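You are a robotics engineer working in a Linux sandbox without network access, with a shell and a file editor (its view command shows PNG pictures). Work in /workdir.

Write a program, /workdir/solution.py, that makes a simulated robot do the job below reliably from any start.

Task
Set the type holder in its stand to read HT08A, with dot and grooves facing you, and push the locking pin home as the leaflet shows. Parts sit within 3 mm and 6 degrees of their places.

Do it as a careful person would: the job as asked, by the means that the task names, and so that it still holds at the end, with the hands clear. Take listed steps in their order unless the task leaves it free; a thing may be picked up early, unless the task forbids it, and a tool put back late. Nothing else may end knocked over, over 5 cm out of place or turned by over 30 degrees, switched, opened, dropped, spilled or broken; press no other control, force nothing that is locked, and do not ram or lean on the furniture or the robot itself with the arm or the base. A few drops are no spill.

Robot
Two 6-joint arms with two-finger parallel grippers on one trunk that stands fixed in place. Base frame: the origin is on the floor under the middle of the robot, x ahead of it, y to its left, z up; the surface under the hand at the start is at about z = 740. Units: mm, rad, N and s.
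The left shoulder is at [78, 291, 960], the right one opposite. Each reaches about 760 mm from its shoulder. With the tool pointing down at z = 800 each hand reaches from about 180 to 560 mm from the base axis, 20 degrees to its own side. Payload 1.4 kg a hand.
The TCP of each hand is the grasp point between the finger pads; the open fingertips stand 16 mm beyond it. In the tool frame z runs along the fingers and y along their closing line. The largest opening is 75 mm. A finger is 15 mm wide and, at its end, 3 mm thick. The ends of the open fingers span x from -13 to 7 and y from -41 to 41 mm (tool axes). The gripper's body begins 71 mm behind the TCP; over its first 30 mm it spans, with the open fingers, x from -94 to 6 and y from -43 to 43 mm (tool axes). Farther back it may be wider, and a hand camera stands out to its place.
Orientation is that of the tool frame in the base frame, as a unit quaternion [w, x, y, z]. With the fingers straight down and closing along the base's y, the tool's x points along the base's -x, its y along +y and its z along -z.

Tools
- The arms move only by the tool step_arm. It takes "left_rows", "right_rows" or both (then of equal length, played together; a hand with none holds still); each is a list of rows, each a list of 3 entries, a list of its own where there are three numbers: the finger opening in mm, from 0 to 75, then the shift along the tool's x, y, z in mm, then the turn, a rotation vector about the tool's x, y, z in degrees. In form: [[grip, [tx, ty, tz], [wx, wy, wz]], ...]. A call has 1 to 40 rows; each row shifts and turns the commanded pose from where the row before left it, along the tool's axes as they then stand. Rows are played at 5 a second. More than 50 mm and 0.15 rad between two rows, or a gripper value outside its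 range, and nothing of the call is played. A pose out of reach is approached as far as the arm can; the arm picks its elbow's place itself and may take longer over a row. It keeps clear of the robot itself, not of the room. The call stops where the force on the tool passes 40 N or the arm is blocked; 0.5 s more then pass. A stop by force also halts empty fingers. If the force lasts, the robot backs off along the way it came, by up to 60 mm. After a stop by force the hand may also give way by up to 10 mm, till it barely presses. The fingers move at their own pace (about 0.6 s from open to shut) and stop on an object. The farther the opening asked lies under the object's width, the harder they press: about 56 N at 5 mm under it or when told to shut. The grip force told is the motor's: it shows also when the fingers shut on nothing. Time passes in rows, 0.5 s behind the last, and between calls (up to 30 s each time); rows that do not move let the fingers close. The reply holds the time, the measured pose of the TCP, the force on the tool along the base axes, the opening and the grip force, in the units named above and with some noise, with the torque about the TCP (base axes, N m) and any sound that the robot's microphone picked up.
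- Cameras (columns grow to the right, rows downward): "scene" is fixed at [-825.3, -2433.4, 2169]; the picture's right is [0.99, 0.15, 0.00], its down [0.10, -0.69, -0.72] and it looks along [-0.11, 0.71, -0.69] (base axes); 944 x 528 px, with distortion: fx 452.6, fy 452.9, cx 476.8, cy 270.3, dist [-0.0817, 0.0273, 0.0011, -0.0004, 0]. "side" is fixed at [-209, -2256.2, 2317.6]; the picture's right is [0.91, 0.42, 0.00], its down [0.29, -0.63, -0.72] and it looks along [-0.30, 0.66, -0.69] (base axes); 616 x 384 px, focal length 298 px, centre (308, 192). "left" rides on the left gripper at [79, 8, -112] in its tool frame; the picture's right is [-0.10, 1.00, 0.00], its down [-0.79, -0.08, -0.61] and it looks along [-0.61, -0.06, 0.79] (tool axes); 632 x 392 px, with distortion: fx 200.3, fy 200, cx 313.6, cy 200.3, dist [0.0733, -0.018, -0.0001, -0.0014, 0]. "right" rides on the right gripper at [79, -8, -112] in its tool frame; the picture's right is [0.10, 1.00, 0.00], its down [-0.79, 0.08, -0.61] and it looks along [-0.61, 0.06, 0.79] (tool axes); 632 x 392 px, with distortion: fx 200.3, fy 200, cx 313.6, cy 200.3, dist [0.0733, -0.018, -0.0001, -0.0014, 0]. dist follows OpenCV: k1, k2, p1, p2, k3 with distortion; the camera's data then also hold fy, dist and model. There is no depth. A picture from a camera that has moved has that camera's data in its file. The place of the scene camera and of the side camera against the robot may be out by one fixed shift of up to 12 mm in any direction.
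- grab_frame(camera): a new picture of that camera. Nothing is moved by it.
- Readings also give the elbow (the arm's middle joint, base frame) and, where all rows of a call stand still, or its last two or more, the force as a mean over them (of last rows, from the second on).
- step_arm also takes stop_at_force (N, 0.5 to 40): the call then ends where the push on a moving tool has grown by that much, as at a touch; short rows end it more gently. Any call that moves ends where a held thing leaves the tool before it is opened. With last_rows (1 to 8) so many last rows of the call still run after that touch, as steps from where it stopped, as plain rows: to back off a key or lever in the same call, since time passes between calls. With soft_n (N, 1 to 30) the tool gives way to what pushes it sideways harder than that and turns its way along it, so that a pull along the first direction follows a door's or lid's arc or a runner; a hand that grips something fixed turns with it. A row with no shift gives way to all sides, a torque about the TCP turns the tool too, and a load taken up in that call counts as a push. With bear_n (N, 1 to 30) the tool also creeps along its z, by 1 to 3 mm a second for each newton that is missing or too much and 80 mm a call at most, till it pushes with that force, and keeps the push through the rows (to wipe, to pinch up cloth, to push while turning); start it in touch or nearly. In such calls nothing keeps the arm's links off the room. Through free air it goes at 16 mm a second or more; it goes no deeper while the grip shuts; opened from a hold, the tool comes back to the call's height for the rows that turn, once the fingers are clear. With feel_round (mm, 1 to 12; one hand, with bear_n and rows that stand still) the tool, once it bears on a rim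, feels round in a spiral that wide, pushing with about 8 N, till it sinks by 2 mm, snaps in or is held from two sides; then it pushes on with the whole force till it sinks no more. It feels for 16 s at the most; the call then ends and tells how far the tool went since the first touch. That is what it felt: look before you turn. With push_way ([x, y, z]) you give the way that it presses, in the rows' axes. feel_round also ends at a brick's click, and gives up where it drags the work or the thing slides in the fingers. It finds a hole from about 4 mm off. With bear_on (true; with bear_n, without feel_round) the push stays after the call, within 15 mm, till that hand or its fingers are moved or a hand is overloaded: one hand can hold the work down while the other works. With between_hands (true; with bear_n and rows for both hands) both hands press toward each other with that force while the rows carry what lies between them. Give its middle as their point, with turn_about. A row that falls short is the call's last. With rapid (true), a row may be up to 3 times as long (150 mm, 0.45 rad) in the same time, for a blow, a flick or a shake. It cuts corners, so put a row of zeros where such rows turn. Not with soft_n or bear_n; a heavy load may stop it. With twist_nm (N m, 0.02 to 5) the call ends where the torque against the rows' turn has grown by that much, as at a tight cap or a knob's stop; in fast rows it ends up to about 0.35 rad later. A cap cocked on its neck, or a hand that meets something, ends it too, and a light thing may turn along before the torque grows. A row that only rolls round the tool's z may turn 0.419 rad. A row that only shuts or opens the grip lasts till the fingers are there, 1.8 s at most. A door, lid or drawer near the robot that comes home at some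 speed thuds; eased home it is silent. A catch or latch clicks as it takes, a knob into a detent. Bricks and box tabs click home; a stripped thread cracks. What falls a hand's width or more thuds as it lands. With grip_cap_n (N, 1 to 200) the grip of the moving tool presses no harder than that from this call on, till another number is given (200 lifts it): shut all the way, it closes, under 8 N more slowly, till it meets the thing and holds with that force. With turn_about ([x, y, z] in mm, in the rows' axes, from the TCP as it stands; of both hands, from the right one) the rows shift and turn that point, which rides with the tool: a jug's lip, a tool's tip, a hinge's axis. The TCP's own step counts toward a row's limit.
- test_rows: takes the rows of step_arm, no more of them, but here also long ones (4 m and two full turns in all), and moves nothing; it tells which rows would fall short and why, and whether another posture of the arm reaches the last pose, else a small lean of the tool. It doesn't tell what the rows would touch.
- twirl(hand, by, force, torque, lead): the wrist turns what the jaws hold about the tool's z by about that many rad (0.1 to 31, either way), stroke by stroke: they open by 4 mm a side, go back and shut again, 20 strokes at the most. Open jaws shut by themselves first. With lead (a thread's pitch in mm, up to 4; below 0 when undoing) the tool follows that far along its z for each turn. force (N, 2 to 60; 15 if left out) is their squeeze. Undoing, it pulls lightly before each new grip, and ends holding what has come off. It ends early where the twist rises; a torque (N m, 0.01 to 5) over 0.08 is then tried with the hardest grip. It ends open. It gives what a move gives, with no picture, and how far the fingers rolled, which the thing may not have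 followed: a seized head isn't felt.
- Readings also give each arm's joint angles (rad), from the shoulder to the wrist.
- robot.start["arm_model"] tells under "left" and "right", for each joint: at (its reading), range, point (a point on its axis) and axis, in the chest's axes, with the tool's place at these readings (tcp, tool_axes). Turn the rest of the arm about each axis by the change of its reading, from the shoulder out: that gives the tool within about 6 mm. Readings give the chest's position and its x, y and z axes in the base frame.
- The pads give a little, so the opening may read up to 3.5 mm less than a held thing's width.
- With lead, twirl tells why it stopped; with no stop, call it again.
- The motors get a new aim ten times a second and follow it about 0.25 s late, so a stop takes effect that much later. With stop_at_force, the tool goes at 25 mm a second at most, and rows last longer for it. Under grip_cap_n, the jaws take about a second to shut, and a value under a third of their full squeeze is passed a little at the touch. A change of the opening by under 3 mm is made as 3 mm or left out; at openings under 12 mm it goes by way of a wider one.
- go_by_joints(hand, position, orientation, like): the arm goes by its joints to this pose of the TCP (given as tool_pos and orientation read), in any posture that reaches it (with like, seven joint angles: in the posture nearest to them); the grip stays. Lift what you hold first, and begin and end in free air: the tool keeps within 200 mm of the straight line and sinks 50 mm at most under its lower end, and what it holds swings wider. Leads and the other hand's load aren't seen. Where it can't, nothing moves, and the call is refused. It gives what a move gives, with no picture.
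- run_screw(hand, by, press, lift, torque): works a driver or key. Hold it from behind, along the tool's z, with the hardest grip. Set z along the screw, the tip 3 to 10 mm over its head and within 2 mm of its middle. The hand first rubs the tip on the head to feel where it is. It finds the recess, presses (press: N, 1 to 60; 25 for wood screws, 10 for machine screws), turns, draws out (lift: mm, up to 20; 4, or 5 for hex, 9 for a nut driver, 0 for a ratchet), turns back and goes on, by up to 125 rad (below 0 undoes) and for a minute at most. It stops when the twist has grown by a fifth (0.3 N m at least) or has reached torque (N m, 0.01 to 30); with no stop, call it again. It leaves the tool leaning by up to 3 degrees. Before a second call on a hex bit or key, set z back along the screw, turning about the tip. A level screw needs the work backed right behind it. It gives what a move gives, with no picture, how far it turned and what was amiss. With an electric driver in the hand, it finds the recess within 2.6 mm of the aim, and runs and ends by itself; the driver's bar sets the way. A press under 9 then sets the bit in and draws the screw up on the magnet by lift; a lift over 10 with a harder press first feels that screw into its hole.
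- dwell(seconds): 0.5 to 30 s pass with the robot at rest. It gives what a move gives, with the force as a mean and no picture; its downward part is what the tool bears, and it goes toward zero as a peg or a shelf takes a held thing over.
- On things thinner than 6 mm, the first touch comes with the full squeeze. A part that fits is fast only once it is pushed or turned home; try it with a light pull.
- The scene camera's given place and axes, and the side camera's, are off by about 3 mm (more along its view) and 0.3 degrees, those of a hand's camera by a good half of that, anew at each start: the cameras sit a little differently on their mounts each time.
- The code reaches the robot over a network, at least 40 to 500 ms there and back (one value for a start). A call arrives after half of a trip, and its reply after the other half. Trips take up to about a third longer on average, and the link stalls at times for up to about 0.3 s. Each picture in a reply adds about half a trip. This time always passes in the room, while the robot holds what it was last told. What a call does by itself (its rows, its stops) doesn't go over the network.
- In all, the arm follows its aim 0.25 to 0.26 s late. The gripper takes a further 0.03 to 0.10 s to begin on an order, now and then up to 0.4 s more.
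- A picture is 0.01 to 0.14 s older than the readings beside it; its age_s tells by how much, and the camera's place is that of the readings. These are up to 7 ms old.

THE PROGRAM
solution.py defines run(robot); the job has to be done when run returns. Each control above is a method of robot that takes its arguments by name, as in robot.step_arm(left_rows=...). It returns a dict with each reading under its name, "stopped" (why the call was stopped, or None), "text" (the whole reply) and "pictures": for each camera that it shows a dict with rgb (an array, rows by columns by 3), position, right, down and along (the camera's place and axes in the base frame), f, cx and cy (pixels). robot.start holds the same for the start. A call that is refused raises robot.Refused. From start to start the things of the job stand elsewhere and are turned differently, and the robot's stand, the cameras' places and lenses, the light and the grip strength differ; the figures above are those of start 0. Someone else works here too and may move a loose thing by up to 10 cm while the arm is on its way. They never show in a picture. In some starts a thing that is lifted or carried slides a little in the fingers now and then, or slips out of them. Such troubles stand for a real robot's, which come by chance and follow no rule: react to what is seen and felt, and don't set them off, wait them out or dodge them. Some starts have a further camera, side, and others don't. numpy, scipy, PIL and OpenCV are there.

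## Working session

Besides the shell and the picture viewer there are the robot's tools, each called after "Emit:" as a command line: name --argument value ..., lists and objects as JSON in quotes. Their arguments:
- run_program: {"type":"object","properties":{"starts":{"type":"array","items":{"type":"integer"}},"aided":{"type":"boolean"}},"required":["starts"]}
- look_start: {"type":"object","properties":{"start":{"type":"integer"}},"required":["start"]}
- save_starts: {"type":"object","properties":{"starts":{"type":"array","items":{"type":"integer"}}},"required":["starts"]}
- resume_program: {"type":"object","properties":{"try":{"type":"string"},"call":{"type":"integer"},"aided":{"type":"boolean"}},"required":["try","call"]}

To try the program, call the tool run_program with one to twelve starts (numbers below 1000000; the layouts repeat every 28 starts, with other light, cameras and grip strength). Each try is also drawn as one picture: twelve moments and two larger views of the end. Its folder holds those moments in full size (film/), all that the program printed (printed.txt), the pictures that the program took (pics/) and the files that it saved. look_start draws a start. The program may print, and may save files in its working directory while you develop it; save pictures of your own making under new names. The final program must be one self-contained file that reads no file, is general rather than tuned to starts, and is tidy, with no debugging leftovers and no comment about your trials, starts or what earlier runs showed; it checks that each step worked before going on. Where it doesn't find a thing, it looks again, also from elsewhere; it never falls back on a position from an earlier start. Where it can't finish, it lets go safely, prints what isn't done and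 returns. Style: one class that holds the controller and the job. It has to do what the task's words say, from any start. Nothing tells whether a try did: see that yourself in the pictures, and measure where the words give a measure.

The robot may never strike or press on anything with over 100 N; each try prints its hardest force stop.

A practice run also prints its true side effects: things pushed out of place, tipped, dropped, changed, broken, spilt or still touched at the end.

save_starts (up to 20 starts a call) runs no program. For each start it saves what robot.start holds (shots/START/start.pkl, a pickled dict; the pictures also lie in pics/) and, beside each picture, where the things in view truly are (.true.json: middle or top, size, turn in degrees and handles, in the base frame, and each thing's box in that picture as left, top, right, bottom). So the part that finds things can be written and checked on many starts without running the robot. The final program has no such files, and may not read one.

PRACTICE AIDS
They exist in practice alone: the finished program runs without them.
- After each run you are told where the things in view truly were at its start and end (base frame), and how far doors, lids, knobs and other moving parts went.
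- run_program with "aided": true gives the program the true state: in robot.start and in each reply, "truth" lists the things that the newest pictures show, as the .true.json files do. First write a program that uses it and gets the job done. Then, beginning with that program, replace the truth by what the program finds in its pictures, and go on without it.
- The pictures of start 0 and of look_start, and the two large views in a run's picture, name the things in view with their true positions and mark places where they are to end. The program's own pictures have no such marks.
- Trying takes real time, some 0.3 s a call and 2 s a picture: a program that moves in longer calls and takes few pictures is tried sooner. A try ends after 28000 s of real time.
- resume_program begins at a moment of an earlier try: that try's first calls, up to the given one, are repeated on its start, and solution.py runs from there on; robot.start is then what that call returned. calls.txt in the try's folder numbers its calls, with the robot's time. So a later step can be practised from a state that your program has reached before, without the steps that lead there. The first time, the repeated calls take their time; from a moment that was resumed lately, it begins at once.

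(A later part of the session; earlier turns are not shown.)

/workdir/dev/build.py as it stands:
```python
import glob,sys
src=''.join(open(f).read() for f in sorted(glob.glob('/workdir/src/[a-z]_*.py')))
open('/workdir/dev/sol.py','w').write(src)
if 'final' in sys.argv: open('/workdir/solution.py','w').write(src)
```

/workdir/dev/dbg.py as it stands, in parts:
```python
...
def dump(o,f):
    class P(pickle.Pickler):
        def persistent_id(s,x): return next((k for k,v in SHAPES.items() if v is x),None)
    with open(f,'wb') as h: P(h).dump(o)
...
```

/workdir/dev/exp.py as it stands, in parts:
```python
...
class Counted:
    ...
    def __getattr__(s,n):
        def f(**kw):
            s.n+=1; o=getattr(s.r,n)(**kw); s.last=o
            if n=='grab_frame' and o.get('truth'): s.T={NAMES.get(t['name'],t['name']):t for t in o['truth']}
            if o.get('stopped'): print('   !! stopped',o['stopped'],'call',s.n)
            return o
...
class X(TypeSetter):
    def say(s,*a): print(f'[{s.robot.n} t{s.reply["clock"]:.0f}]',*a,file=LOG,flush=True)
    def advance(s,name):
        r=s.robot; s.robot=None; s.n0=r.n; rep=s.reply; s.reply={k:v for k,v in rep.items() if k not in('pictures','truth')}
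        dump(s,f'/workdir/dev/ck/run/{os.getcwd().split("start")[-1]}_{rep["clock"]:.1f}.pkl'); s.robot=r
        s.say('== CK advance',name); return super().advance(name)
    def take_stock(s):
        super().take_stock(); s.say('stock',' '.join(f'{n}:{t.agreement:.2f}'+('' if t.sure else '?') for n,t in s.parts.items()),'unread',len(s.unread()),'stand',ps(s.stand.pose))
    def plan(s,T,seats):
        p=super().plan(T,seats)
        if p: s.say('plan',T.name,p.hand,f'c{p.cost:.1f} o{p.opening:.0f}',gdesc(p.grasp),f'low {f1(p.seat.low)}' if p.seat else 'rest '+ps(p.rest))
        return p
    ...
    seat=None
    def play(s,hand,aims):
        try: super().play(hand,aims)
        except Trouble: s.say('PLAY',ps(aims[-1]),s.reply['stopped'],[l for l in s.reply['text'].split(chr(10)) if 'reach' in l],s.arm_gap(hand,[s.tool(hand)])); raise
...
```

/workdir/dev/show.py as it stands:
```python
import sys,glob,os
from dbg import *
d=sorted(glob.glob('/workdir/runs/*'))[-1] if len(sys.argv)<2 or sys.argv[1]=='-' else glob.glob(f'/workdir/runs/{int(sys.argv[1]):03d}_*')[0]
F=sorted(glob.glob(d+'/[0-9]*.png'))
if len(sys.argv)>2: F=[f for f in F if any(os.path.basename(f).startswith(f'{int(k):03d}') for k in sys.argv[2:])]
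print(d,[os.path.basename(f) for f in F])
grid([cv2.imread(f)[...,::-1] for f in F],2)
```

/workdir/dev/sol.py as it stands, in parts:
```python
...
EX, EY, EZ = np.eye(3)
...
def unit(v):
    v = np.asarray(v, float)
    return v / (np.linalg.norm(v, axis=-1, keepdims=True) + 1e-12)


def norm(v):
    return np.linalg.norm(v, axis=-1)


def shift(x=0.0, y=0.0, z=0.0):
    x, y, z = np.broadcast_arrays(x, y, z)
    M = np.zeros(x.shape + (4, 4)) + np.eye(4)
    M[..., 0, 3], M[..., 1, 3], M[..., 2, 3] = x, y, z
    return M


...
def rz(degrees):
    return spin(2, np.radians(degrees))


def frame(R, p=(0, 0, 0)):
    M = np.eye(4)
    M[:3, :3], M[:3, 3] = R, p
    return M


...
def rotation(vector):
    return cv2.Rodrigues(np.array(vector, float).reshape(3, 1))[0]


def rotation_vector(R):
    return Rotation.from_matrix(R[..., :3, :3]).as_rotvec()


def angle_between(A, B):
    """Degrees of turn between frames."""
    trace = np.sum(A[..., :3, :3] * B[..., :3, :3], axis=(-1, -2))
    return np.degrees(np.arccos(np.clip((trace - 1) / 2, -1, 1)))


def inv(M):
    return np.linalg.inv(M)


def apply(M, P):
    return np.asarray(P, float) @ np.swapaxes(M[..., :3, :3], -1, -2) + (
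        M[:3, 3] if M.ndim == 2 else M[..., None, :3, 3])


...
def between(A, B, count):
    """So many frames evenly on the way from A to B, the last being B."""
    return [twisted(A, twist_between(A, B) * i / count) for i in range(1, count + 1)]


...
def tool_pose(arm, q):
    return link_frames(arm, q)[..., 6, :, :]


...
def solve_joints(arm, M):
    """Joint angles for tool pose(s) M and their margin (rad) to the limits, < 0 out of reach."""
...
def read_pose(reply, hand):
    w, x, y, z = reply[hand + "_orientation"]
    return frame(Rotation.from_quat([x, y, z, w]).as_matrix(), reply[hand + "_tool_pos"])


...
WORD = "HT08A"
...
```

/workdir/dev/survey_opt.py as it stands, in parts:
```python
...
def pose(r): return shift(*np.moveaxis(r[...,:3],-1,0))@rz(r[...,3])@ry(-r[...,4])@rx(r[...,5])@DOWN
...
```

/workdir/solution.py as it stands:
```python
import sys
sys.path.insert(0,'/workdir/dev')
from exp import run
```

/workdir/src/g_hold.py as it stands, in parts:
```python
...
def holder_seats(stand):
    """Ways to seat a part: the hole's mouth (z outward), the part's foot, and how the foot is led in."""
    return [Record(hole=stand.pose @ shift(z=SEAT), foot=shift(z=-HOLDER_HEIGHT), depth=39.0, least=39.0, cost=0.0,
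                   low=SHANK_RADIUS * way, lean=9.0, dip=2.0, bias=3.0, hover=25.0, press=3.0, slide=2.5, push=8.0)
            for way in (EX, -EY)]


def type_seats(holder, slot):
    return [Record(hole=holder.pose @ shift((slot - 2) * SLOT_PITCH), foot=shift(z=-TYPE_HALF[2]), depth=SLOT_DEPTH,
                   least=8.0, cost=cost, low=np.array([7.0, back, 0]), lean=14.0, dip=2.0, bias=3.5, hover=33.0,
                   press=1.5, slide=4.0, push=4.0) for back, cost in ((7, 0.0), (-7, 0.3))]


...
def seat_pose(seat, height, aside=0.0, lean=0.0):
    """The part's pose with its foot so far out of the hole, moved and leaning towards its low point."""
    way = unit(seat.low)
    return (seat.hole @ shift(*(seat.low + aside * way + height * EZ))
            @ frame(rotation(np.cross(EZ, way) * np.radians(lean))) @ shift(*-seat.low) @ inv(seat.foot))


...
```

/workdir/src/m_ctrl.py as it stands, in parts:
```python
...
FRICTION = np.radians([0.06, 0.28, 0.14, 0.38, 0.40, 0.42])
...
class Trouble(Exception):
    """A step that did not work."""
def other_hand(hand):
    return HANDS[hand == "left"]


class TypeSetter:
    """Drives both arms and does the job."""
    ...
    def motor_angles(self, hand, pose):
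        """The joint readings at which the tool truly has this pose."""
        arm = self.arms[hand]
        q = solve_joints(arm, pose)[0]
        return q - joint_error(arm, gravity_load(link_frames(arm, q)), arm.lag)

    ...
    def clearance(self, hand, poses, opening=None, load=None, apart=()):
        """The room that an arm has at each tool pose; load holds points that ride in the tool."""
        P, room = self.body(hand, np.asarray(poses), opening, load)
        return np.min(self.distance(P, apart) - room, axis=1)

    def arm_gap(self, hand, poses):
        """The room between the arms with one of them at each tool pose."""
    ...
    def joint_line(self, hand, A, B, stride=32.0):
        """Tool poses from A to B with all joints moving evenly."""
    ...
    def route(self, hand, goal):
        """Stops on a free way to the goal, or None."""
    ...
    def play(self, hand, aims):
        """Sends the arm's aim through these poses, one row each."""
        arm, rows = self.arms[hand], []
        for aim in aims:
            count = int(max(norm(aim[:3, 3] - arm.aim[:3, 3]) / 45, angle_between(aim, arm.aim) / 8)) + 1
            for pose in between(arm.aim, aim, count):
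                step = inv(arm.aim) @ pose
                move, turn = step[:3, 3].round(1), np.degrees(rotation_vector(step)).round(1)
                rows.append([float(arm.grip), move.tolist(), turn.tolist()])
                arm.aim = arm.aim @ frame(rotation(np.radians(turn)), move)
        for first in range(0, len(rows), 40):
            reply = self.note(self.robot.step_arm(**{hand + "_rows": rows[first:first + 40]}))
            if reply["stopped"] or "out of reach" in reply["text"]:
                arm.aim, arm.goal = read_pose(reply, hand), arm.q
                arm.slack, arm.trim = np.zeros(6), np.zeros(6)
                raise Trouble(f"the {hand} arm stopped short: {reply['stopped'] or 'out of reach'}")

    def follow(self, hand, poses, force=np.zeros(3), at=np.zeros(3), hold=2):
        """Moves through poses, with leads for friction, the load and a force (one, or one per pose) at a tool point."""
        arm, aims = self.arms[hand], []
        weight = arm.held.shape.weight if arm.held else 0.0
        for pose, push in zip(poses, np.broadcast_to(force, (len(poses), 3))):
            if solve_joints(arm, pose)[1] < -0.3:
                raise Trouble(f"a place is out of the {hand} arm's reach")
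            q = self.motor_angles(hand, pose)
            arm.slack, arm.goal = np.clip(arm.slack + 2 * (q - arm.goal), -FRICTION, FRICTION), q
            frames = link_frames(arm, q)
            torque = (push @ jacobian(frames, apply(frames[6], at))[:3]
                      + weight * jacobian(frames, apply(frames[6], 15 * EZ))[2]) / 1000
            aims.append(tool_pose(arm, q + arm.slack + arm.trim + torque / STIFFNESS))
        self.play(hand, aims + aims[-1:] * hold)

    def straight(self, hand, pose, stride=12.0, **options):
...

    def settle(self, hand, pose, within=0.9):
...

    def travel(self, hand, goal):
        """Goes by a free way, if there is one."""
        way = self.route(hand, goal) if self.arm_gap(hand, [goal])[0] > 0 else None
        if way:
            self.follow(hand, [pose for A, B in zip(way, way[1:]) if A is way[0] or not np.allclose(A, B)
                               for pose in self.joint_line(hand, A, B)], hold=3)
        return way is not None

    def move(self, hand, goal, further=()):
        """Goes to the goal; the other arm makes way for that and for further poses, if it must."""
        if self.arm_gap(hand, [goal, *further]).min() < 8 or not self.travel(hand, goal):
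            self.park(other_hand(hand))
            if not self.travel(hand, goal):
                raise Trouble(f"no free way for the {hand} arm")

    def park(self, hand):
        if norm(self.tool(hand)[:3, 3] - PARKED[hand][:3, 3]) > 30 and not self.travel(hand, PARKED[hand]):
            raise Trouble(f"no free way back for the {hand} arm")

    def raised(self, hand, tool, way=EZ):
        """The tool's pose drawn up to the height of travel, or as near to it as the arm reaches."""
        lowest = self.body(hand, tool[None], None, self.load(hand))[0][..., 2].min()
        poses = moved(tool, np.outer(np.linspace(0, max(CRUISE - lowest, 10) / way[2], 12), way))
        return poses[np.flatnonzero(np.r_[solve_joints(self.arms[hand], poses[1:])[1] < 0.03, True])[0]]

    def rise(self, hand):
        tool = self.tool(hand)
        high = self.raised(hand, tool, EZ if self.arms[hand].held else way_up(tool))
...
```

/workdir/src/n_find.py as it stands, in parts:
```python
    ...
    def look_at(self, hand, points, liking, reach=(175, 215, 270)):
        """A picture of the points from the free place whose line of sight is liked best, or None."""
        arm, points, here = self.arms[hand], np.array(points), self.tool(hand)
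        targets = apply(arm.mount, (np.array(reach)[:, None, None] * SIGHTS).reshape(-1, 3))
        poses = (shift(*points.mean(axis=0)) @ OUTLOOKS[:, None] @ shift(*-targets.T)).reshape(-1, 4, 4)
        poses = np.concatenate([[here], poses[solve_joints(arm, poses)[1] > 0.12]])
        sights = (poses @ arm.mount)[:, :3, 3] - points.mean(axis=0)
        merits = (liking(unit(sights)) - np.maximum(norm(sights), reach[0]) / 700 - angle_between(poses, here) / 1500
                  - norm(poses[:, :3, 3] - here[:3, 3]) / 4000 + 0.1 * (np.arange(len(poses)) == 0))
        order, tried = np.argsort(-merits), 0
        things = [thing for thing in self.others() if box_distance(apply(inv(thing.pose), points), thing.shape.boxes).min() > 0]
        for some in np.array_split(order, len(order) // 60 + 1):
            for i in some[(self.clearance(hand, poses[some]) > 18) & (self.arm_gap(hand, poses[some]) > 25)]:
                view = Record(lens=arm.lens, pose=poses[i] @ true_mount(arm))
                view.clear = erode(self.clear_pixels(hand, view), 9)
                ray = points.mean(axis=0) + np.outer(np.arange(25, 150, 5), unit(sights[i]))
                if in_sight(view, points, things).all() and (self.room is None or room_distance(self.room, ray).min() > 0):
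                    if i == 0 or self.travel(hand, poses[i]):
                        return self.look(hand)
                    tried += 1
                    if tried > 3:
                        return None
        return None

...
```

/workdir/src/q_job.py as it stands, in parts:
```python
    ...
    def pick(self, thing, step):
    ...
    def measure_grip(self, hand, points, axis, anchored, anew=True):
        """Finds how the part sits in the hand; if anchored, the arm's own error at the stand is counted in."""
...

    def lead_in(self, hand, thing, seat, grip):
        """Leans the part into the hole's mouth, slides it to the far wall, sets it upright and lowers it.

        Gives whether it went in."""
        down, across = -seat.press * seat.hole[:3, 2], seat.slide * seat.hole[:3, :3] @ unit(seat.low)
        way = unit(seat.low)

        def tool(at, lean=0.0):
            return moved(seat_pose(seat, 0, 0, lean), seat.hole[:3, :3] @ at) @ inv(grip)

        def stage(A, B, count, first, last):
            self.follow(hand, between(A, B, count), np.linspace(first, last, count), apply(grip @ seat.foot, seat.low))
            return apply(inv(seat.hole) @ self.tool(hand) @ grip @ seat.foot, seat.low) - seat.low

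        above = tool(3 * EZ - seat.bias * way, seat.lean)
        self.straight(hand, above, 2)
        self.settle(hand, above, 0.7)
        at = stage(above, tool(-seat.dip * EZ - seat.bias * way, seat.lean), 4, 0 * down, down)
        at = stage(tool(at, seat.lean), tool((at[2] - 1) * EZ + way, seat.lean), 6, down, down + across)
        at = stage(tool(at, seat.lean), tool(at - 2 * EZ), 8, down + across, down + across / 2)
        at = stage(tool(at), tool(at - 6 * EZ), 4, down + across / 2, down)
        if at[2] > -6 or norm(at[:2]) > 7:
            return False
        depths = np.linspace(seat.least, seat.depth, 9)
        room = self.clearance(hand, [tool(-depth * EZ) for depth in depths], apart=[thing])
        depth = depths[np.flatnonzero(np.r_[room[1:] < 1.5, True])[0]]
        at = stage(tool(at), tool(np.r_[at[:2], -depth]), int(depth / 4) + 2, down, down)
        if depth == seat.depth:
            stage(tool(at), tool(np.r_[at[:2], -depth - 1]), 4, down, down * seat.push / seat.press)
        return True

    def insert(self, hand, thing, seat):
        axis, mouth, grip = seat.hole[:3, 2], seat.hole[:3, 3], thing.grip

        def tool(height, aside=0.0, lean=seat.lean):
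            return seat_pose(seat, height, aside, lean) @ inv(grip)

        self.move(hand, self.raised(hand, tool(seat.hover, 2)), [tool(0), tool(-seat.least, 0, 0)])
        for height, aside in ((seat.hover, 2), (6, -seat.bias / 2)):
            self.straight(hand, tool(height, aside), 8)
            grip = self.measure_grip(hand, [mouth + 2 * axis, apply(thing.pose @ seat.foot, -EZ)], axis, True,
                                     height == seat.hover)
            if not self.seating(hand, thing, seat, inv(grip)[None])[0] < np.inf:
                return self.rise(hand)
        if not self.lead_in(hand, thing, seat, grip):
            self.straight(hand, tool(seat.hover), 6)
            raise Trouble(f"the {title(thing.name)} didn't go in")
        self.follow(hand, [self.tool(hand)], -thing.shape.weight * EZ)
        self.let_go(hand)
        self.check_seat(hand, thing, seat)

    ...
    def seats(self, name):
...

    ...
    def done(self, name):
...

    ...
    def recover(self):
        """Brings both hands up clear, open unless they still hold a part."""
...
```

```bash
cd /workdir; python3 - <<'E'
p='src/q_job.py'; s=open(p).read()
a=s.index("    def lead_in"); b=s.index("    def insert")
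s=s[:a]+'''    def lead_in(self, hand, thing, seat, grip):
        """Leans the part into the hole's mouth, rubs it to the far wall, sets it upright and lowers it.

        Gives whether it went in."""
        def tool(height, aside=0.0, lean=0.0):
            return seat_pose(seat, height, aside, lean) @ inv(grip)

        def lead(*stops):
            """A stop holds the rows to it, height, aside, lean, press, sideways force and that force's turn."""
            rows = np.vstack([np.linspace(a[1:], b[1:], b[0] + 1)[1:] for a, b in zip(stops, stops[1:])])
            forces = rows[:, 4:5] * (rz(rows[:, 5])[:, :3, :3] @ unit(seat.low)) - np.outer(rows[:, 3], EZ)
            self.follow(hand, [tool(*row[:3]) for row in rows], forces @ seat.hole[:3, :3].T, apply(grip @ seat.foot, seat.low))
            return apply(inv(seat.hole) @ self.tool(hand) @ grip @ seat.foot, seat.low) - seat.low

        bias, lean, press, slide = -seat.bias, seat.lean, seat.press, seat.slide
        self.straight(hand, tool(3, bias, lean), 2)
        self.settle(hand, tool(3, bias, lean), 0.7)
        rubbing = [(3, -4.3, 0, lean, press, slide, turn) for turn in (0, seat.rub, -seat.rub, seat.rub, -seat.rub, 0)]
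        at = lead((0, 3, bias, lean, 0, 0, 0), (4, -2, bias, lean, press / 2, 0, 0), (2, -2, bias, lean, press, 0, 0), *rubbing)
        at = lead(rubbing[-1], (8, -6, 0, 0, press, slide / 2, 0), (4, -11, 0, 0, press, slide / 4, 0))
        if at[2] > -6 or norm(at[:2]) > 7:
            return False
        depths = np.linspace(seat.least, seat.depth, 9)
        room = self.clearance(hand, [tool(-depth) for depth in depths], apart=[thing])
        depth = depths[np.flatnonzero(np.r_[room[1:] < 1.5, True])[0]]
        lead((0, -11, 0, 0, press, slide / 4, 0), (int(depth / 4), -depth, 0, 0, press, 0, 0),
             (3, -depth, 0, 0, seat.push if depth == seat.depth else press, 0, 0))
        return True

'''+s[b:]
open(p,'w').write(s)
p='src/g_hold.py'; s=open(p).read()
s=s.replace("dip=2.0,","rub=50.0,").replace("press=1.5, slide=4.0","press=2.5, slide=4.0")
open(p,'w').write(s)
p='src/m_ctrl.py'; s=open(p).read()
s=s.replace('''            if solve_joints(arm, pose)[1] < -0.3:
                raise Trouble(f"a place is out of the {hand} arm's reach")
            q = self.motor_angles(hand, pose)
            arm.slack, arm.goal = np.clip(arm.slack + 2 * (q - arm.goal), -FRICTION, FRICTION), q
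''','''            goal, margin = solve_joints(arm, pose)
            if margin < -0.3:
                raise Trouble(f"a place is out of the {hand} arm's reach")
            arm.slack, arm.goal = np.clip(arm.slack + 2 * (goal - arm.goal), -FRICTION, FRICTION), goal
            q = self.motor_angles(hand, pose)
''')
s=s.replace("arm.aim, arm.goal = read_pose(reply, hand), arm.q","arm.aim = read_pose(reply, hand)")
open(p,'w').write(s)
E
cd dev; python3 build.py; cat > ins.py <<'E'
T=j.parts[NAME]; seats=j.seats(NAME); st=j.plan(T,seats); j.pick(T,st); hand=st.hand; seat=st.seat
axis,mouth,grip=seat.hole[:3,2],seat.hole[:3,3],T.grip
j.move(hand,j.raised(hand,seat_pose(seat,seat.hover,2,seat.lean)@inv(grip)))
for k,par in CASES:
  seat=seats[k]; seat.__dict__.update(par); lean=seat.lean; print(seat.low,par)
  for h,aside in ((seat.hover,2),(6,-1.7)):
    j.straight(hand,seat_pose(seat,h,aside,lean)@inv(grip),8); grip=TypeSetter.measure_grip(j,hand,[mouth+2*axis,apply(T.pose@seat.foot,-EZ)],axis,True,h==seat.hover)
  for e in ERRS:
    j.lead_in(hand,T,seat,grip@shift(*e))
    j.follow(hand,[j.tool(hand)]); j.straight(hand,shift(z=26)@j.tool(hand),6); j.straight(hand,seat_pose(seat,12,0,lean)@inv(grip),6)
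E
cat > todo.py <<'E'
NAME='H'; CASES=[(0,{}),(1,{})]; ERRS=((1.5,1.5,1),(-1.5,-1.5,1),(1.5,-1.5,1),(-1.5,1.5,1),(1.5,1.5,-1),(-1.5,-1.5,-1),(1.5,-1.5,-1),(-1.5,1.5,-1))
exec(open('/workdir/dev/ins.py').read())
E
```

```text
(no output)
```

Emit:
resume_program --try "020_start11" --call 75

```text
start 11: the program ran to its end; ended at 572 s after 201 calls; force stops 0; side effects: type h is still touched; picture: runs/030_start11/film.png
truly, at the start (base frame, mm): type holder middle [246.0, 131.0, 773.0], turned -101.0 degrees; figure eight type middle [392.0, 35.0, 761.0], turned 123.0 degrees; letter a type middle [576.0, 87.0, 761.0], turned 143.0 degrees; letter h type middle [309.0, 288.0, 761.0], turned 126.0 degrees; figure zero type middle [441.0, 230.0, 761.0], turned -141.0 degrees; letter t type middle [549.0, 4.0, 761.0], turned -138.0 degrees; locking pin middle [281.0, -115.0, 745.0], turned -4.0 degrees; pin rest middle [350.0, -45.0, 752.0], turned -90.0 degrees; letter v type middle [317.0, 219.0, 767.0], turned -90.0 degrees; letter x type middle [317.0, 127.0, 767.0], turned -90.0 degrees; letter m type middle [363.0, 173.0, 767.0], turned -90.0 degrees; medium collet middle [315.0, -215.0, 760.0], turned -90.0 degrees; type block middle [340.0, 150.0, 748.0], turned -90.0 degrees; chuck body middle [405.0, -218.0, 779.0], turned -90.0 degrees; small collet middle [315.0, -280.0, 760.0], turned -90.0 degrees; chuck body middle [475.0, -218.0, 779.0], turned -90.0 degrees
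truly, at the end (base frame, mm): type holder middle [470.0, 100.0, 784.0], turned -90.0 degrees; figure eight type middle [392.0, 35.0, 761.0], turned 123.0 degrees; letter a type middle [576.0, 87.0, 761.0], turned 143.0 degrees; letter h type middle [468.0, 132.0, 852.0], turned -89.0 degrees; figure zero type middle [441.0, 230.0, 761.0], turned -141.0 degrees; letter t type middle [549.0, 4.0, 761.0], turned -138.0 degrees; locking pin middle [281.0, -115.0, 745.0], turned -4.0 degrees; letter x type middle [317.0, 127.0, 767.0], turned -90.0 degrees; type block middle [340.0, 150.0, 748.0], turned -90.0 degrees; pin rest middle [350.0, -45.0, 752.0], turned -90.0 degrees; letter m type middle [363.0, 173.0, 767.0], turned -90.0 degrees; holder block middle [500.0, 250.0, 759.0], turned -90.0 degrees; letter v type middle [317.0, 219.0, 767.0], turned -90.0 degrees; leaflet middle [733.0, 212.0, 873.0], turned -81.0 degrees; chuck body middle [405.0, -218.0, 779.0], turned -90.0 degrees; medium collet middle [315.0, -215.0, 760.0], turned -90.0 degrees
```

```bash
cd /workdir; ./L | tail -n +6
```

```text
[7. 7. 0.] {}
[102 t210]   lead True [4.  3. -3.8]1 [1.6  0.7 -15.3]1 [1.7  0.8 -16.9]4
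[111 t232]   lead True [1.4 0.2 -4.6]5 [-0.2 -1.4 -17.1]1 [1.1 -1.7 -17.1]4
[120 t253]   lead True [2.7 0.5 -4.9]1 [2.1 -1.6 -14.1]0 [2.  -1.1 -16.8]4
[132 t278]   lead True [1.6 3. -4.5]3 [0.  1.3 -14.8]0 [0.2  1.2 -16.8]2
[144 t302]   lead True [2.8 3. -6.4]-1 [2.4  0.8 -14.4]0 [2.4  0.9 -18.8]6
[156 t327]   lead True [0.9 -0.2 -6.1]1 [0.  -1.7 -16.3]2 [0.5 -2.1 -19. ]5
[164 t347]   lead True [3.  0.4 -4.6]-0 [1.8 -1.4 -14.9]1 [2.1 -1. -19. ]4
[176 t372]   lead True [1.5 2.6 -5. ]2 [0.5  0.5 -14.7]-0 [1.2  0.4 -18.8]5
[ 7. -7.  0.] {}
[195 t404]   lead True [1.9 -0.3 -3.7]-1 [1.5  0.5 -11.5]2 [2.3 -0.5 -18.3]8
[204 t424]   lead False [0.6 -1.8 -2.9]10 [2.8 -0.7 0.2]20
[215 t446]   lead False [4. -0.7 -1.3]6 [5.2 -0.5 0. ]21
[227 t471]   lead True [0.9 -0.6 -6. ]1 [-0.  0.1 -13.1]1 [0.5 -0.8 -18.6]9
[237 t493]   lead True [2.5 -0.2 -5.1]-0 [1.1  0.4 -11.9]2 [2.  -0.2 -20.1]5
[249 t518]   lead True [0.9 -3.2 -3.8]2 [-1.  -2.3 -13.5]0 [0.3 -3.4 -19.7]7
[261 t542]   lead True [2.1 -2.7 -5.2]-0 [1.3 -2.3 -12.9]-0 [2.1 -2.7 -19.9]7
[273 t566]   lead True [0.8 -0.1 -3.5]0 [-0.9  0.9 -12.4]1 [0.5 -0.3 -19.9]5
[276 t572] end 231
```

```bash
cd /workdir; python3 - <<'E'
p='src/q_job.py'; s=open(p).read()
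s=s.replace('''        at = lead((0, 3, bias, lean, 0, 0, 0), (4, -2, bias, lean, press / 2, 0, 0), (2, -2, bias, lean, press, 0, 0), *rubbing)
        at = lead(rubbing[-1], (8, -6, 0, 0, press, slide / 2, 0), (4, -11, 0, 0, press, slide / 4, 0))
        if at[2] > -6 or norm(at[:2]) > 7:
            return False
''','''        upright, entered = (8, -6, 0, 0, press, slide / 2, 0), (3, -11, 0, 0, press, slide / 4, 0)
        at = lead((0, 3, bias, lean, 0, 0, 0), (4, -2, bias, lean, press / 2, 0, 0), (2, -2, bias, lean, press, 0, 0),
                  *rubbing, upright)
        if at[2] > -2 or norm(at[:2]) > 7 or lead(upright, entered)[2] > -6.5:
            return False
''')
s=s.replace('''        lead((0, -11, 0, 0, press, slide / 4, 0), (int(depth / 4), -depth, 0, 0, press, 0, 0),
             (3, -depth, 0, 0, seat.push if depth == seat.depth else press, 0, 0))
''','''        push = seat.push if depth == seat.depth else press
        lead(entered, (int(depth / 4), -depth, 0, 0, press, 0, 0), (3, -depth, 0, 0, push, 0, 0))
''')
s=s.replace('''        if not self.lead_in(hand, thing, seat, grip):
''','''        self.give_way(hand, [tool(0), tool(-seat.least, 0, 0), shift(z=50) @ tool(0, 0, 0)])
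        if not self.lead_in(hand, thing, seat, grip):
''')
open(p,'w').write(s)
p='src/g_hold.py'; s=open(p).read()
s=s.replace("press=2.5, slide=4.0","press=2.5, slide=5.0").replace("press=3.0, slide=2.5","press=3.0, slide=4.0")
open(p,'w').write(s)
p='src/m_ctrl.py'; s=open(p).read()
a=s.index("    def play"); b=s.index("        for first in range(0, len(rows), 40):")
s=s[:a]+'''    def rows(self, hand, aims):
        """The rows that take the arm's aim through these poses, and where they leave it."""
        arm, rows = self.arms[hand], []
        end = arm.aim
        for aim in aims:
            count = int(max(norm(aim[:3, 3] - end[:3, 3]) / 45, angle_between(aim, end) / 8)) + 1
            for pose in between(end, aim, count):
                step = inv(end) @ pose
                move, turn = step[:3, 3].round(1), np.degrees(rotation_vector(step)).round(1)
                rows.append([float(arm.grip), move.tolist(), turn.tolist()])
                end = end @ frame(rotation(np.radians(turn)), move)
        return rows, end

    def play(self, hand, aims):
        arm = self.arms[hand]
        rows, arm.aim = self.rows(hand, aims)
'''+s[b:]
a=s.index("    def travel"); b=s.index("    def park")
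s=s[:a]+'''    def travel(self, hand, goal):
        """Goes by a free way, if there is one."""
        way = self.route(hand, goal) if self.arm_gap(hand, [goal])[0] > 0 else None
        if not way:
            return False
        poses = [pose for A, B in zip(way, way[1:]) if A is way[0] or not np.allclose(A, B)
                 for pose in self.joint_line(hand, A, B)]
        if self.arm_gap(hand, poses).min() < 50:
            aims = [tool_pose(self.arms[hand], self.motor_angles(hand, pose)) for pose in poses]
            if "would meet" in self.robot.test_rows(**{hand + "_rows": self.rows(hand, aims)[0][:40]})["text"]:
                return False
        self.follow(hand, poses, hold=3)
        return True

    def give_way(self, hand, poses):
        """Takes the other arm away if it is near these poses."""
        if self.arm_gap(hand, poses).min() < 30:
            self.park(other_hand(hand))

    def move(self, hand, goal, further=()):
        self.give_way(hand, [goal, *further])
        if not self.travel(hand, goal):
            self.park(other_hand(hand))
            if not self.travel(hand, goal):
                raise Trouble(f"no free way for the {hand} arm")

'''+s[b:]
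open(p,'w').write(s)
p='src/n_find.py'; s=open(p).read()
s=s.replace("(self.arm_gap(hand, poses[some]) > 25)","(self.arm_gap(hand, poses[some]) > 33)")
open(p,'w').write(s)
p='dev/exp.py'; s=open(p).read()
s=s.replace("""            if o.get('stopped')""","""            if n=='test_rows' and ('short' in o['text'] and 'no row' not in o['text'].lower()): print('   test_rows',o['text'][:200].replace(chr(10),' | '))
            if o.get('stopped')""")
s=s.replace("            s.n+=1; o=getattr(s.r,n)(**kw)","            s.n+=1; o=getattr(s.r,n)(**kw)")
open(p,'w').write(s)
E
cd dev; python3 build.py; cat > todo.py <<'E'
for n in WORD:
    for _ in range(3):
        if not j.done(n):
            try: j.advance(n)
            except Trouble as t: print('TROUBLE',t); j.recover()
j.say('x'); 
def stop(n): raise SystemExit
j.carry=lambda *a:None; j.advance('pin')
E
```

```text
(no output)
```

Emit:
resume_program --try "020_start11" --call 75 --aided true

```text
start 11: the program crashed; ended at 576 s after 236 calls; force stops 0; side effects: none; picture: runs/031_start11/film.png
truly, at the start (base frame, mm): type holder middle [246.0, 131.0, 773.0], turned -101.0 degrees; figure eight type middle [392.0, 35.0, 761.0], turned 123.0 degrees; letter a type middle [576.0, 87.0, 761.0], turned 143.0 degrees; letter h type middle [309.0, 288.0, 761.0], turned 126.0 degrees; figure zero type middle [441.0, 230.0, 761.0], turned -141.0 degrees; letter t type middle [549.0, 4.0, 761.0], turned -138.0 degrees; locking pin middle [281.0, -115.0, 745.0], turned -4.0 degrees; pin rest middle [350.0, -45.0, 752.0], turned -90.0 degrees; letter v type middle [317.0, 219.0, 767.0], turned -90.0 degrees; letter x type middle [317.0, 127.0, 767.0], turned -90.0 degrees; letter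 m type middle [363.0, 173.0, 767.0], turned -90.0 degrees; medium collet middle [315.0, -215.0, 760.0], turned -90.0 degrees; type block middle [340.0, 150.0, 748.0], turned -90.0 degrees; chuck body middle [405.0, -218.0, 779.0], turned -90.0 degrees; small collet middle [315.0, -280.0, 760.0], turned -90.0 degrees; chuck body middle [475.0, -218.0, 779.0], turned -90.0 degrees
truly, at the end (base frame, mm): type holder middle [470.0, 100.0, 784.0], turned -90.0 degrees; figure eight type middle [469.0, 83.0, 818.0], turned -91.0 degrees; letter a type middle [469.0, 65.0, 818.0], turned -91.0 degrees; letter h type middle [470.0, 133.0, 818.0], turned -90.0 degrees; figure zero type middle [469.0, 100.0, 818.0], turned -91.0 degrees; letter t type middle [470.0, 117.0, 818.0], turned -90.0 degrees; pin rest middle [350.0, -45.0, 752.0], turned -90.0 degrees; letter x type middle [317.0, 127.0, 767.0], turned -90.0 degrees; type block middle [340.0, 150.0, 748.0], turned -90.0 degrees; letter m type middle [363.0, 173.0, 767.0], turned -90.0 degrees; holder block middle [500.0, 250.0, 759.0], turned -90.0 degrees; letter v type middle [317.0, 219.0, 767.0], turned -90.0 degrees; medium collet middle [315.0, -215.0, 760.0], turned -90.0 degrees; chuck body middle [405.0, -218.0, 779.0], turned -90.0 degrees; chuck body middle [475.0, -218.0, 779.0], turned -90.0 degrees; chuck block middle [475.0, -218.0, 755.0], turned -90.0 degrees
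Traceback (most recent call last):
  File "/workdir/dev/exp.py", line 71, in run
    j.say('end',round(time.time()-T0)); sys.stdout=out
    ~~~~~^^^^^^^^^^^^^^^^^^^^^^^^^^^^^
  File "/workdir/dev/exp.py", line 15, in say
    def say(s,*a): print(f'[{s.robot.n} t{s.reply["clock"]:.0f}]',*a,file=LOG,flush=True)
                             ^^^^^^^^^
AttributeError: 'NoneType' object has no attribute 'n'
```

```bash
cd /workdir; ./L - 'CK|plan|lead|seat|TROU|ONE|test|Error|PLAY|end'; wc -l runs/$(ls runs | tail -1)/calls.txt; grep -c test_rows runs/$(ls runs | tail -1)/calls.txt
```

```text
runs/031_start11
[75 t161] == CK advance H
[75 t161] plan H left c4.2 o30 [ 3. -0. 11.] x[ 1.  -0.   0.2] z[ 0.2 -0.  -1. ] low [ 7. -7.  0.]
[107 t216]   lead True [0.4 -1.5 -6.4]0 [0.7 -0.6 -12.4]1 [2.1 -1.7 -19.3]7
[115 t227]   seat a0.68 proud 0.2 [-0.2 -0.2  0.2  0.3  0.4  0.3] ([469.0, 133.0, 818.0], -90.0, 0)
[115 t227] == CK advance T
[115 t227] plan T right c7.2 o30 [ 3. -0. 11.] x[ 0.8 -0.  -0.6] z[-0.6  0.  -0.8] low [7. 7. 0.]
[149 t283]   lead True [2.5  2.7 -12.5]-3 [1.8  2.2 -15.7]-1 [-1.1  0.4 -17.5]4
[157 t293]   seat a0.55 proud 0.2 [ 0.3  0.3  0.2 -0.1  0.5  0.1] ([471.0, 117.0, 818.0], -89.0, 0)
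[157 t293] == CK advance 0
[162 t312] plan 0 left c5.9 o30 [ 3. -0. 18.] x[ 1.  -0.   0.2] z[ 0.2 -0.  -1. ] low [ 7. -7.  0.]
[193 t362]   lead True [-0. -1.2 -5.6]0 [-0.3 -1.5 -12.5]1 [-0.3 -1.2 -15.2]0
[201 t373]   seat a0.63 proud -0.2 [-0.2 -0.1 -0.2 -1.   0.4  0.6] ([469.0, 100.0, 818.0], -90.0, 0)
[201 t373] == CK advance 8
[201 t373] plan 8 left c6.9 o30 [ 0.  0. 18.] x[-0. -1.  0.] z[-0. -0. -1.] low [ 7. -7.  0.]
[222 t418] == CK advance 8
[222 t418] plan 8 left c12.6 oinf [-0.3   2.08 14.81] x[ 0. -1.  0.] z[ 0. -0. -1.] rest [380.  360.  761.5] [  0.   0. -90.]
[232 t435] == CK advance 8
[232 t435] plan 8 left c4.8 o30 [3. 0. 6.] x[-1.  0.  0.] z[-0.  0. -1.] low [ 7. -7.  0.]
[255 t481]   lead True [0.3 -1.6 -4.1]1 [-0.2 -1.1 -12.3]-0 [0.2 -1.2 -18.1]0
[263 t493]   seat a0.53 proud -0.0 [-0.1 -0.  -0.   0.8  0.  -0. ] ([469.0, 82.0, 818.0], -90.0, 0)
[263 t493] == CK advance A
[263 t493] plan A left c17.3 o30 [ 3. -0. 18.] x[ 0.9 -0.  -0.3] z[-0.3  0.  -0.9] rest [380.  360.  761.5] [  0.   0. -90.]
[282 t526] == CK advance A
[282 t526] plan A left c5.0 o30 [3. 0. 6.] x[-1.  0.  0.] z[-0.  0. -1.] low [ 7. -7.  0.]
[305 t568]   lead True [1.7 -1.6 -4.3]0 [0.5 -1. -11.7]2 [0.1 -0.7 -19.5]2
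[311 t575]   seat a0.58 proud 0.8 [-0.1  0.1  0.8  0.7  0.6 -0.2] ([469.0, 65.0, 818.0], -91.0, 0)
_pickle.PicklingError: Can't pickle <function <lambda> at 0x7fb55d770c20>: attribute lookup <lambda> on exp failed
311 runs/031_start11/calls.txt
15
```

```bash
cd /workdir/dev; python3 - <<'E'
p='exp.py'; s=open(p).read()
s=s.replace("""        r=s.robot; s.robot=None; s.n0=r.n; rep=s.reply; s.reply={k:v for k,v in rep.items() if k not in('pictures','truth')}
        dump(s,f'/workdir/dev/ck/run/{os.getcwd().split("start")[-1]}_{rep["clock"]:.1f}.pkl'); s.robot=r
        s.say('== CK advance',name); return super().advance(name)
""","""        s.ck(name); return super().advance(name)
    def ck(s,name):
        r=s.robot; s.robot=None; s.n0=r.n; rep=s.reply; s.reply={k:v for k,v in rep.items() if k not in('pictures','truth')}
        dump(s,f'/workdir/dev/ck/run/{os.getcwd().split("start")[-1]}_{rep["clock"]:.1f}.pkl'); s.robot=r
        s.say('== CK',name)
""")
open(p,'w').write(s)
E
rm ck/run/11_57*; cat > todo.py <<'E'
j.advance('A'); j.ck('pin')
T=j.parts['pin']; seats=j.seats('pin'); st=j.plan(T,seats); j.pick(T,st); hand=st.hand; seat=st.seat
axis,mouth,grip=seat.hole[:3,2],seat.hole[:3,3],T.grip
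j.move(hand,j.raised(hand,seat_pose(seat,seat.hover)@inv(grip)))
for h in (seat.hover,6):
    j.straight(hand,seat_pose(seat,h)@inv(grip),8); grip=j.measure_grip(hand,[mouth+2*axis,apply(T.pose@seat.foot,-EZ)],axis,True,h==seat.hover)
j.pin=(hand,seat,grip); j.ck('held')
E
```

```text
(no output)
```

Emit:
resume_program --try "031_start11" --call 282 --aided true

```text
start 11: the program ran to its end; ended at 568 s after 23 calls; force stops 0; side effects: type a is still touched; picture: runs/032_start11/film.png
truly, at the start (base frame, mm): type holder middle [246.0, 131.0, 773.0], turned -101.0 degrees; figure eight type middle [392.0, 35.0, 761.0], turned 123.0 degrees; letter a type middle [576.0, 87.0, 761.0], turned 143.0 degrees; letter h type middle [309.0, 288.0, 761.0], turned 126.0 degrees; figure zero type middle [441.0, 230.0, 761.0], turned -141.0 degrees; letter t type middle [549.0, 4.0, 761.0], turned -138.0 degrees; locking pin middle [281.0, -115.0, 745.0], turned -4.0 degrees; pin rest middle [350.0, -45.0, 752.0], turned -90.0 degrees; letter v type middle [317.0, 219.0, 767.0], turned -90.0 degrees; letter x type middle [317.0, 127.0, 767.0], turned -90.0 degrees; letter m type middle [363.0, 173.0, 767.0], turned -90.0 degrees; medium collet middle [315.0, -215.0, 760.0], turned -90.0 degrees; type block middle [340.0, 150.0, 748.0], turned -90.0 degrees; chuck body middle [405.0, -218.0, 779.0], turned -90.0 degrees; small collet middle [315.0, -280.0, 760.0], turned -90.0 degrees; chuck body middle [475.0, -218.0, 779.0], turned -90.0 degrees
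truly, at the end (base frame, mm): type holder middle [470.0, 100.0, 784.0], turned -90.0 degrees; figure eight type middle [469.0, 83.0, 818.0], turned -90.0 degrees; letter a type middle [466.0, 65.0, 870.0], turned -90.0 degrees; letter h type middle [470.0, 133.0, 818.0], turned -90.0 degrees; figure zero type middle [469.0, 100.0, 818.0], turned -91.0 degrees; letter t type middle [470.0, 117.0, 818.0], turned -90.0 degrees; locking pin middle [281.0, -115.0, 745.0], turned -4.0 degrees; pin rest middle [350.0, -45.0, 752.0], turned -90.0 degrees; letter x type middle [317.0, 127.0, 767.0], turned -90.0 degrees; type block middle [340.0, 150.0, 748.0], turned -90.0 degrees; letter m type middle [363.0, 173.0, 767.0], turned -90.0 degrees; letter v type middle [317.0, 219.0, 767.0], turned -90.0 degrees; holder block middle [500.0, 250.0, 759.0], turned -90.0 degrees; medium collet middle [315.0, -215.0, 760.0], turned -90.0 degrees; chuck body middle [405.0, -218.0, 779.0], turned -90.0 degrees; chuck body middle [475.0, -218.0, 779.0], turned -90.0 degrees
```

```bash
cd /workdir; ./L; cd dev; python3 show.py
```

```text
runs/032_start11
resume 526.5 /workdir/dev/ck/run/11_526.5.pkl
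[282 t526] == CK A
[282 t526] plan A left c5.0 o30 [3. 0. 6.] x[-1.  0.  0.] z[-0.  0. -1.] low [ 7. -7.  0.]
[284 t536]   place a0.78 n90 [-0.3 -0.7 -0.  -0.1  0.3  0. ]
[286 t538]   place a0.73 n90 [ 0.1 -1.8 -0.2 -0.1  0.1  0.8]
[295 t550]   grip w12.9 a0.64 anch [0.64, 0.48] slip [-0.6 -0.3  0.8  0.5  1.1  0.1] corr [-0.1 -0.6 -1.8 -0.6  0.4  0.1]
[298 t552]   grip w12.9 a0.55 anch [0.59, 0.49] slip [ 0.3  0.2 -1.   0.1 -0.3 -0. ] corr [-0.6 -0.7 -2.4 -0.4 -0.6  0.2]
[304 t565]   lead False [-0.9 0.3 -0.6]8
Traceback (most recent call last):
  File "/workdir/dev/exp.py", line 71, in run
    try: exec(open('/workdir/dev/todo.py').read(),{**globals(),'j':j})
  File "<string>", line 1, in <module>
  File "/workdir/dev/exp.py", line 17, in advance
    s.ck(name); return super().advance(name)
  File "/workdir/dev/sol.py", line 2007, in advance
    return self.carry(thing, self.seats(name))
  File "/workdir/dev/sol.py", line 1967, in carry
    self.insert(step.hand, thing, step.seat)
  File "/workdir/dev/sol.py", line 1932, in insert
    raise Trouble(f"the {title(thing.name)} didn't go in")
sol.Trouble: the type A didn't go in
[305 t568] end 23
/workdir/runs/032_start11 ['295_grip.png', '298_grip.png']
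```

View /workdir/pics/m.png

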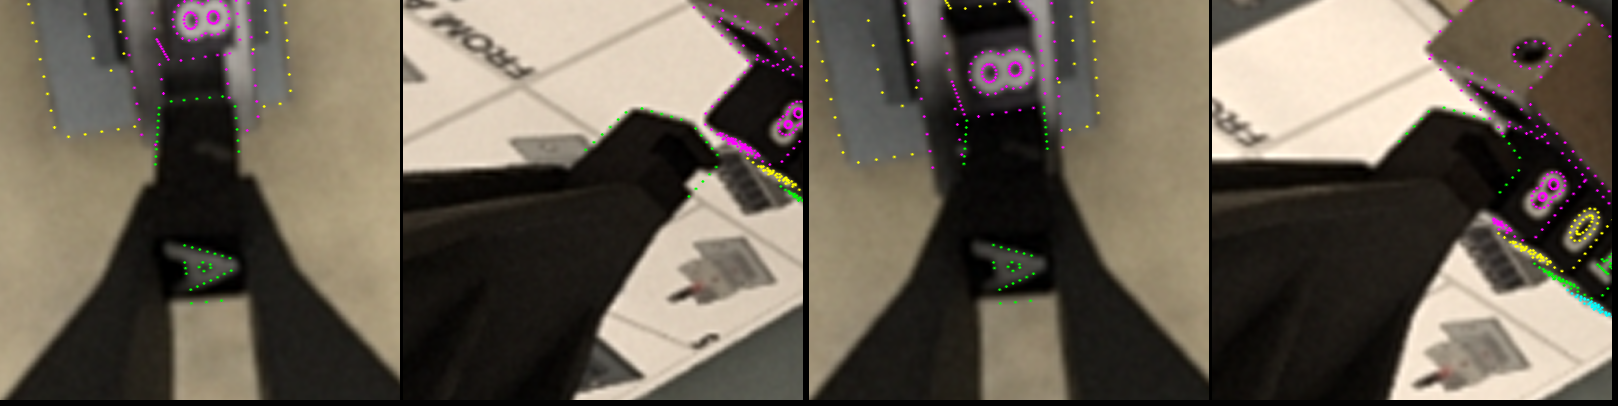

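```bash
cd /workdir; python3 - <<'E'
p='src/q_job.py'; s=open(p).read()
a=s.index("        rubbing = [(3"); b=s.index("        if at[2] > -2 or")
s=s[:a]+'''        rim = lead((0, 3, bias, lean, 0, 0, 0), (4, -2, bias, lean, press, 0, 0), (1, -2, bias, lean, press, 0, 0))[2] - seat.dip
        arm.goal = solve_joints(arm, tool(rim, bias, lean))[0]
        rubbing = [(3, rim, 0, lean, 0, slide, turn) for turn in (0, seat.rub, -seat.rub, seat.rub, -seat.rub, 0)]
        upright, entered = (8, rim - 3, 0, 0, press, slide / 2, 0), (3, -11, 0, 0, press, slide / 4, 0)
        lead((0, rim, bias, lean, 0, 0, 0), *rubbing)
        at = lead(rubbing[-1], upright)
'''+s[b:]
s=s.replace("        bias, lean, press, slide = -seat.bias","        arm, bias, lean, press, slide = self.arms[hand], -seat.bias")
open(p,'w').write(s)
p='src/g_hold.py'; s=open(p).read()
s=s.replace("rub=50.0,","rub=50.0, dip=1.0,")
open(p,'w').write(s)
E
cd dev; python3 build.py; cat > todo.py <<'E'
NAME='A'; CASES=[(1,dict(dip=1)),(0,dict(dip=1))]; ERRS=((0,0,0),(1.3,1.3,1),(-1.3,-1.3,1),(1.3,-1.3,1),(-1.3,1.3,1),(1.3,1.3,-1),(-1.3,-1.3,-1),(1.3,-1.3,-1),(-1.3,1.3,-1))
exec(open('/workdir/dev/ins.py').read())
E
sed -i 's/shift(z=26)@j.tool(hand),6); j.straight(hand,seat_pose(seat,12,0,lean)@inv(grip),6)/seat_pose(seat,8,0,0)@inv(grip),8); j.straight(hand,seat_pose(seat,8,-1,lean)@inv(grip),10)/' ins.py
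```

```text
(no output)
```

Emit:
resume_program --try "031_start11" --call 282

```text
start 11: the program ran to its end; ended at 768 s after 137 calls; force stops 0; side effects: type a is still touched; picture: runs/033_start11/film.png
truly, at the start (base frame, mm): type holder middle [246.0, 131.0, 773.0], turned -101.0 degrees; figure eight type middle [392.0, 35.0, 761.0], turned 123.0 degrees; letter a type middle [576.0, 87.0, 761.0], turned 143.0 degrees; letter h type middle [309.0, 288.0, 761.0], turned 126.0 degrees; figure zero type middle [441.0, 230.0, 761.0], turned -141.0 degrees; letter t type middle [549.0, 4.0, 761.0], turned -138.0 degrees; locking pin middle [281.0, -115.0, 745.0], turned -4.0 degrees; pin rest middle [350.0, -45.0, 752.0], turned -90.0 degrees; letter v type middle [317.0, 219.0, 767.0], turned -90.0 degrees; letter x type middle [317.0, 127.0, 767.0], turned -90.0 degrees; letter m type middle [363.0, 173.0, 767.0], turned -90.0 degrees; medium collet middle [315.0, -215.0, 760.0], turned -90.0 degrees; type block middle [340.0, 150.0, 748.0], turned -90.0 degrees; chuck body middle [405.0, -218.0, 779.0], turned -90.0 degrees; small collet middle [315.0, -280.0, 760.0], turned -90.0 degrees; chuck body middle [475.0, -218.0, 779.0], turned -90.0 degrees
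truly, at the end (base frame, mm): type holder middle [470.0, 99.0, 784.0], turned -90.0 degrees; figure eight type middle [469.0, 83.0, 818.0], turned -91.0 degrees; letter a type middle [466.0, 65.0, 846.0], turned -89.0 degrees; letter h type middle [470.0, 133.0, 818.0], turned -90.0 degrees; figure zero type middle [469.0, 100.0, 818.0], turned -91.0 degrees; letter t type middle [470.0, 117.0, 818.0], turned -90.0 degrees; locking pin middle [281.0, -115.0, 745.0], turned -4.0 degrees; pin rest middle [350.0, -45.0, 752.0], turned -90.0 degrees; letter x type middle [317.0, 127.0, 767.0], turned -90.0 degrees; type block middle [340.0, 150.0, 748.0], turned -90.0 degrees; letter m type middle [363.0, 173.0, 767.0], turned -90.0 degrees; letter v type middle [317.0, 219.0, 767.0], turned -90.0 degrees; holder block middle [500.0, 250.0, 759.0], turned -90.0 degrees; medium collet middle [315.0, -215.0, 760.0], turned -90.0 degrees; chuck body middle [405.0, -218.0, 779.0], turned -90.0 degrees; chuck body middle [475.0, -218.0, 779.0], turned -90.0 degrees
```

```bash
cd /workdir; ./L | tail -n +6
```

```text
[ 7. -7.  0.] {'dip': 1}
[311 t574]   lead True [-2.9 1.1 -1.7]3 [2.2 -0.7 -2.6]-1 [2.1 -2. -6.3]-1 [1.2 -1.1 -14.5]-0 [0.5 -0.4 -19.2]1
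[325 t598]   lead True [-2.7 2.9 -2.5]6 [2.8 -0.1 -3. ]0 [2.7 -1.5 -7.5]-1 [1.9 -0.4 -13.6]1 [0.6  0.3 -18.6]3
[339 t623]   lead True [-4.7 0.6 -2.7]1 [0.4 -2.9 -4.1]1 [0.9 -3.5 -5.8]-1 [-0.4 -2.7 -15.8]0 [-0.6 -2.2 -18.2]5
[349 t644]   lead True [-3.7 3. -1.7]7 [2.3 -2.1 -3.8]1 [2.2 -3.2 -8. ]-1 [0.8 -2.2 -15.3]0 [0.4 -1.7 -18.5]3
[363 t668]   lead True [-4.7 1.2 -2.1]6 [0.5 -0.8 -4.5]-1 [1.2 -1.3 -5.7]-0 [-0.3 -0.2 -15. ]1 [-0.3 -0.1 -18.7]3
[374 t689]   lead True [-3.1 2.7 -3.9]4 [3.5 -0.8 -2.7]-1 [1.7 -0.4 -8.8]0 [1.2  0.3 -12.4]1 [0.4  0.9 -20.8]6
[388 t714]   lead True [-3.  1.1 -1.3]1 [1.9 -2.7 -1.1]-1 [1.1 -3.3 -5.4]-0 [0.3 -2.6 -13.5]1 [-0.6 -2.1 -20.5]4
[402 t738]   lead True [-2.6 1.6 -3.7]0 [2. -3.5 -2.7]1 [2.5 -3.6 -5.1]0 [1.3 -2.4 -11.8]0 [0.9 -2. -20.5]8
[416 t763]   lead True [-5.6 1.5 -3.2]1 [0.9 -1. -4. ]-1 [1.5 -1.3 -6.4]1 [0.6 -0.4 -14.3]1 [-0.1  0. -20.8]6
[7. 7. 0.] {'dip': 1}
Traceback (most recent call last):
  File "/workdir/dev/exp.py", line 71, in run
    try: exec(open('/workdir/dev/todo.py').read(),{**globals(),'j':j})
  File "<string>", line 2, in <module>
  File "<string>", line 7, in <module>
  File "/workdir/dev/sol.py", line 1490, in straight
    self.follow(hand, between(start, pose, count), **options)
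  File "/workdir/dev/exp.py", line 51, in follow
    super().follow(hand,poses,force,*a,**k); T=s.arms[hand].held
  File "/workdir/dev/sol.py", line 1478, in follow
    raise Trouble(f"a place is out of the {hand} arm's reach")
sol.Trouble: a place is out of the left arm's reach
[419 t768] end 156
```

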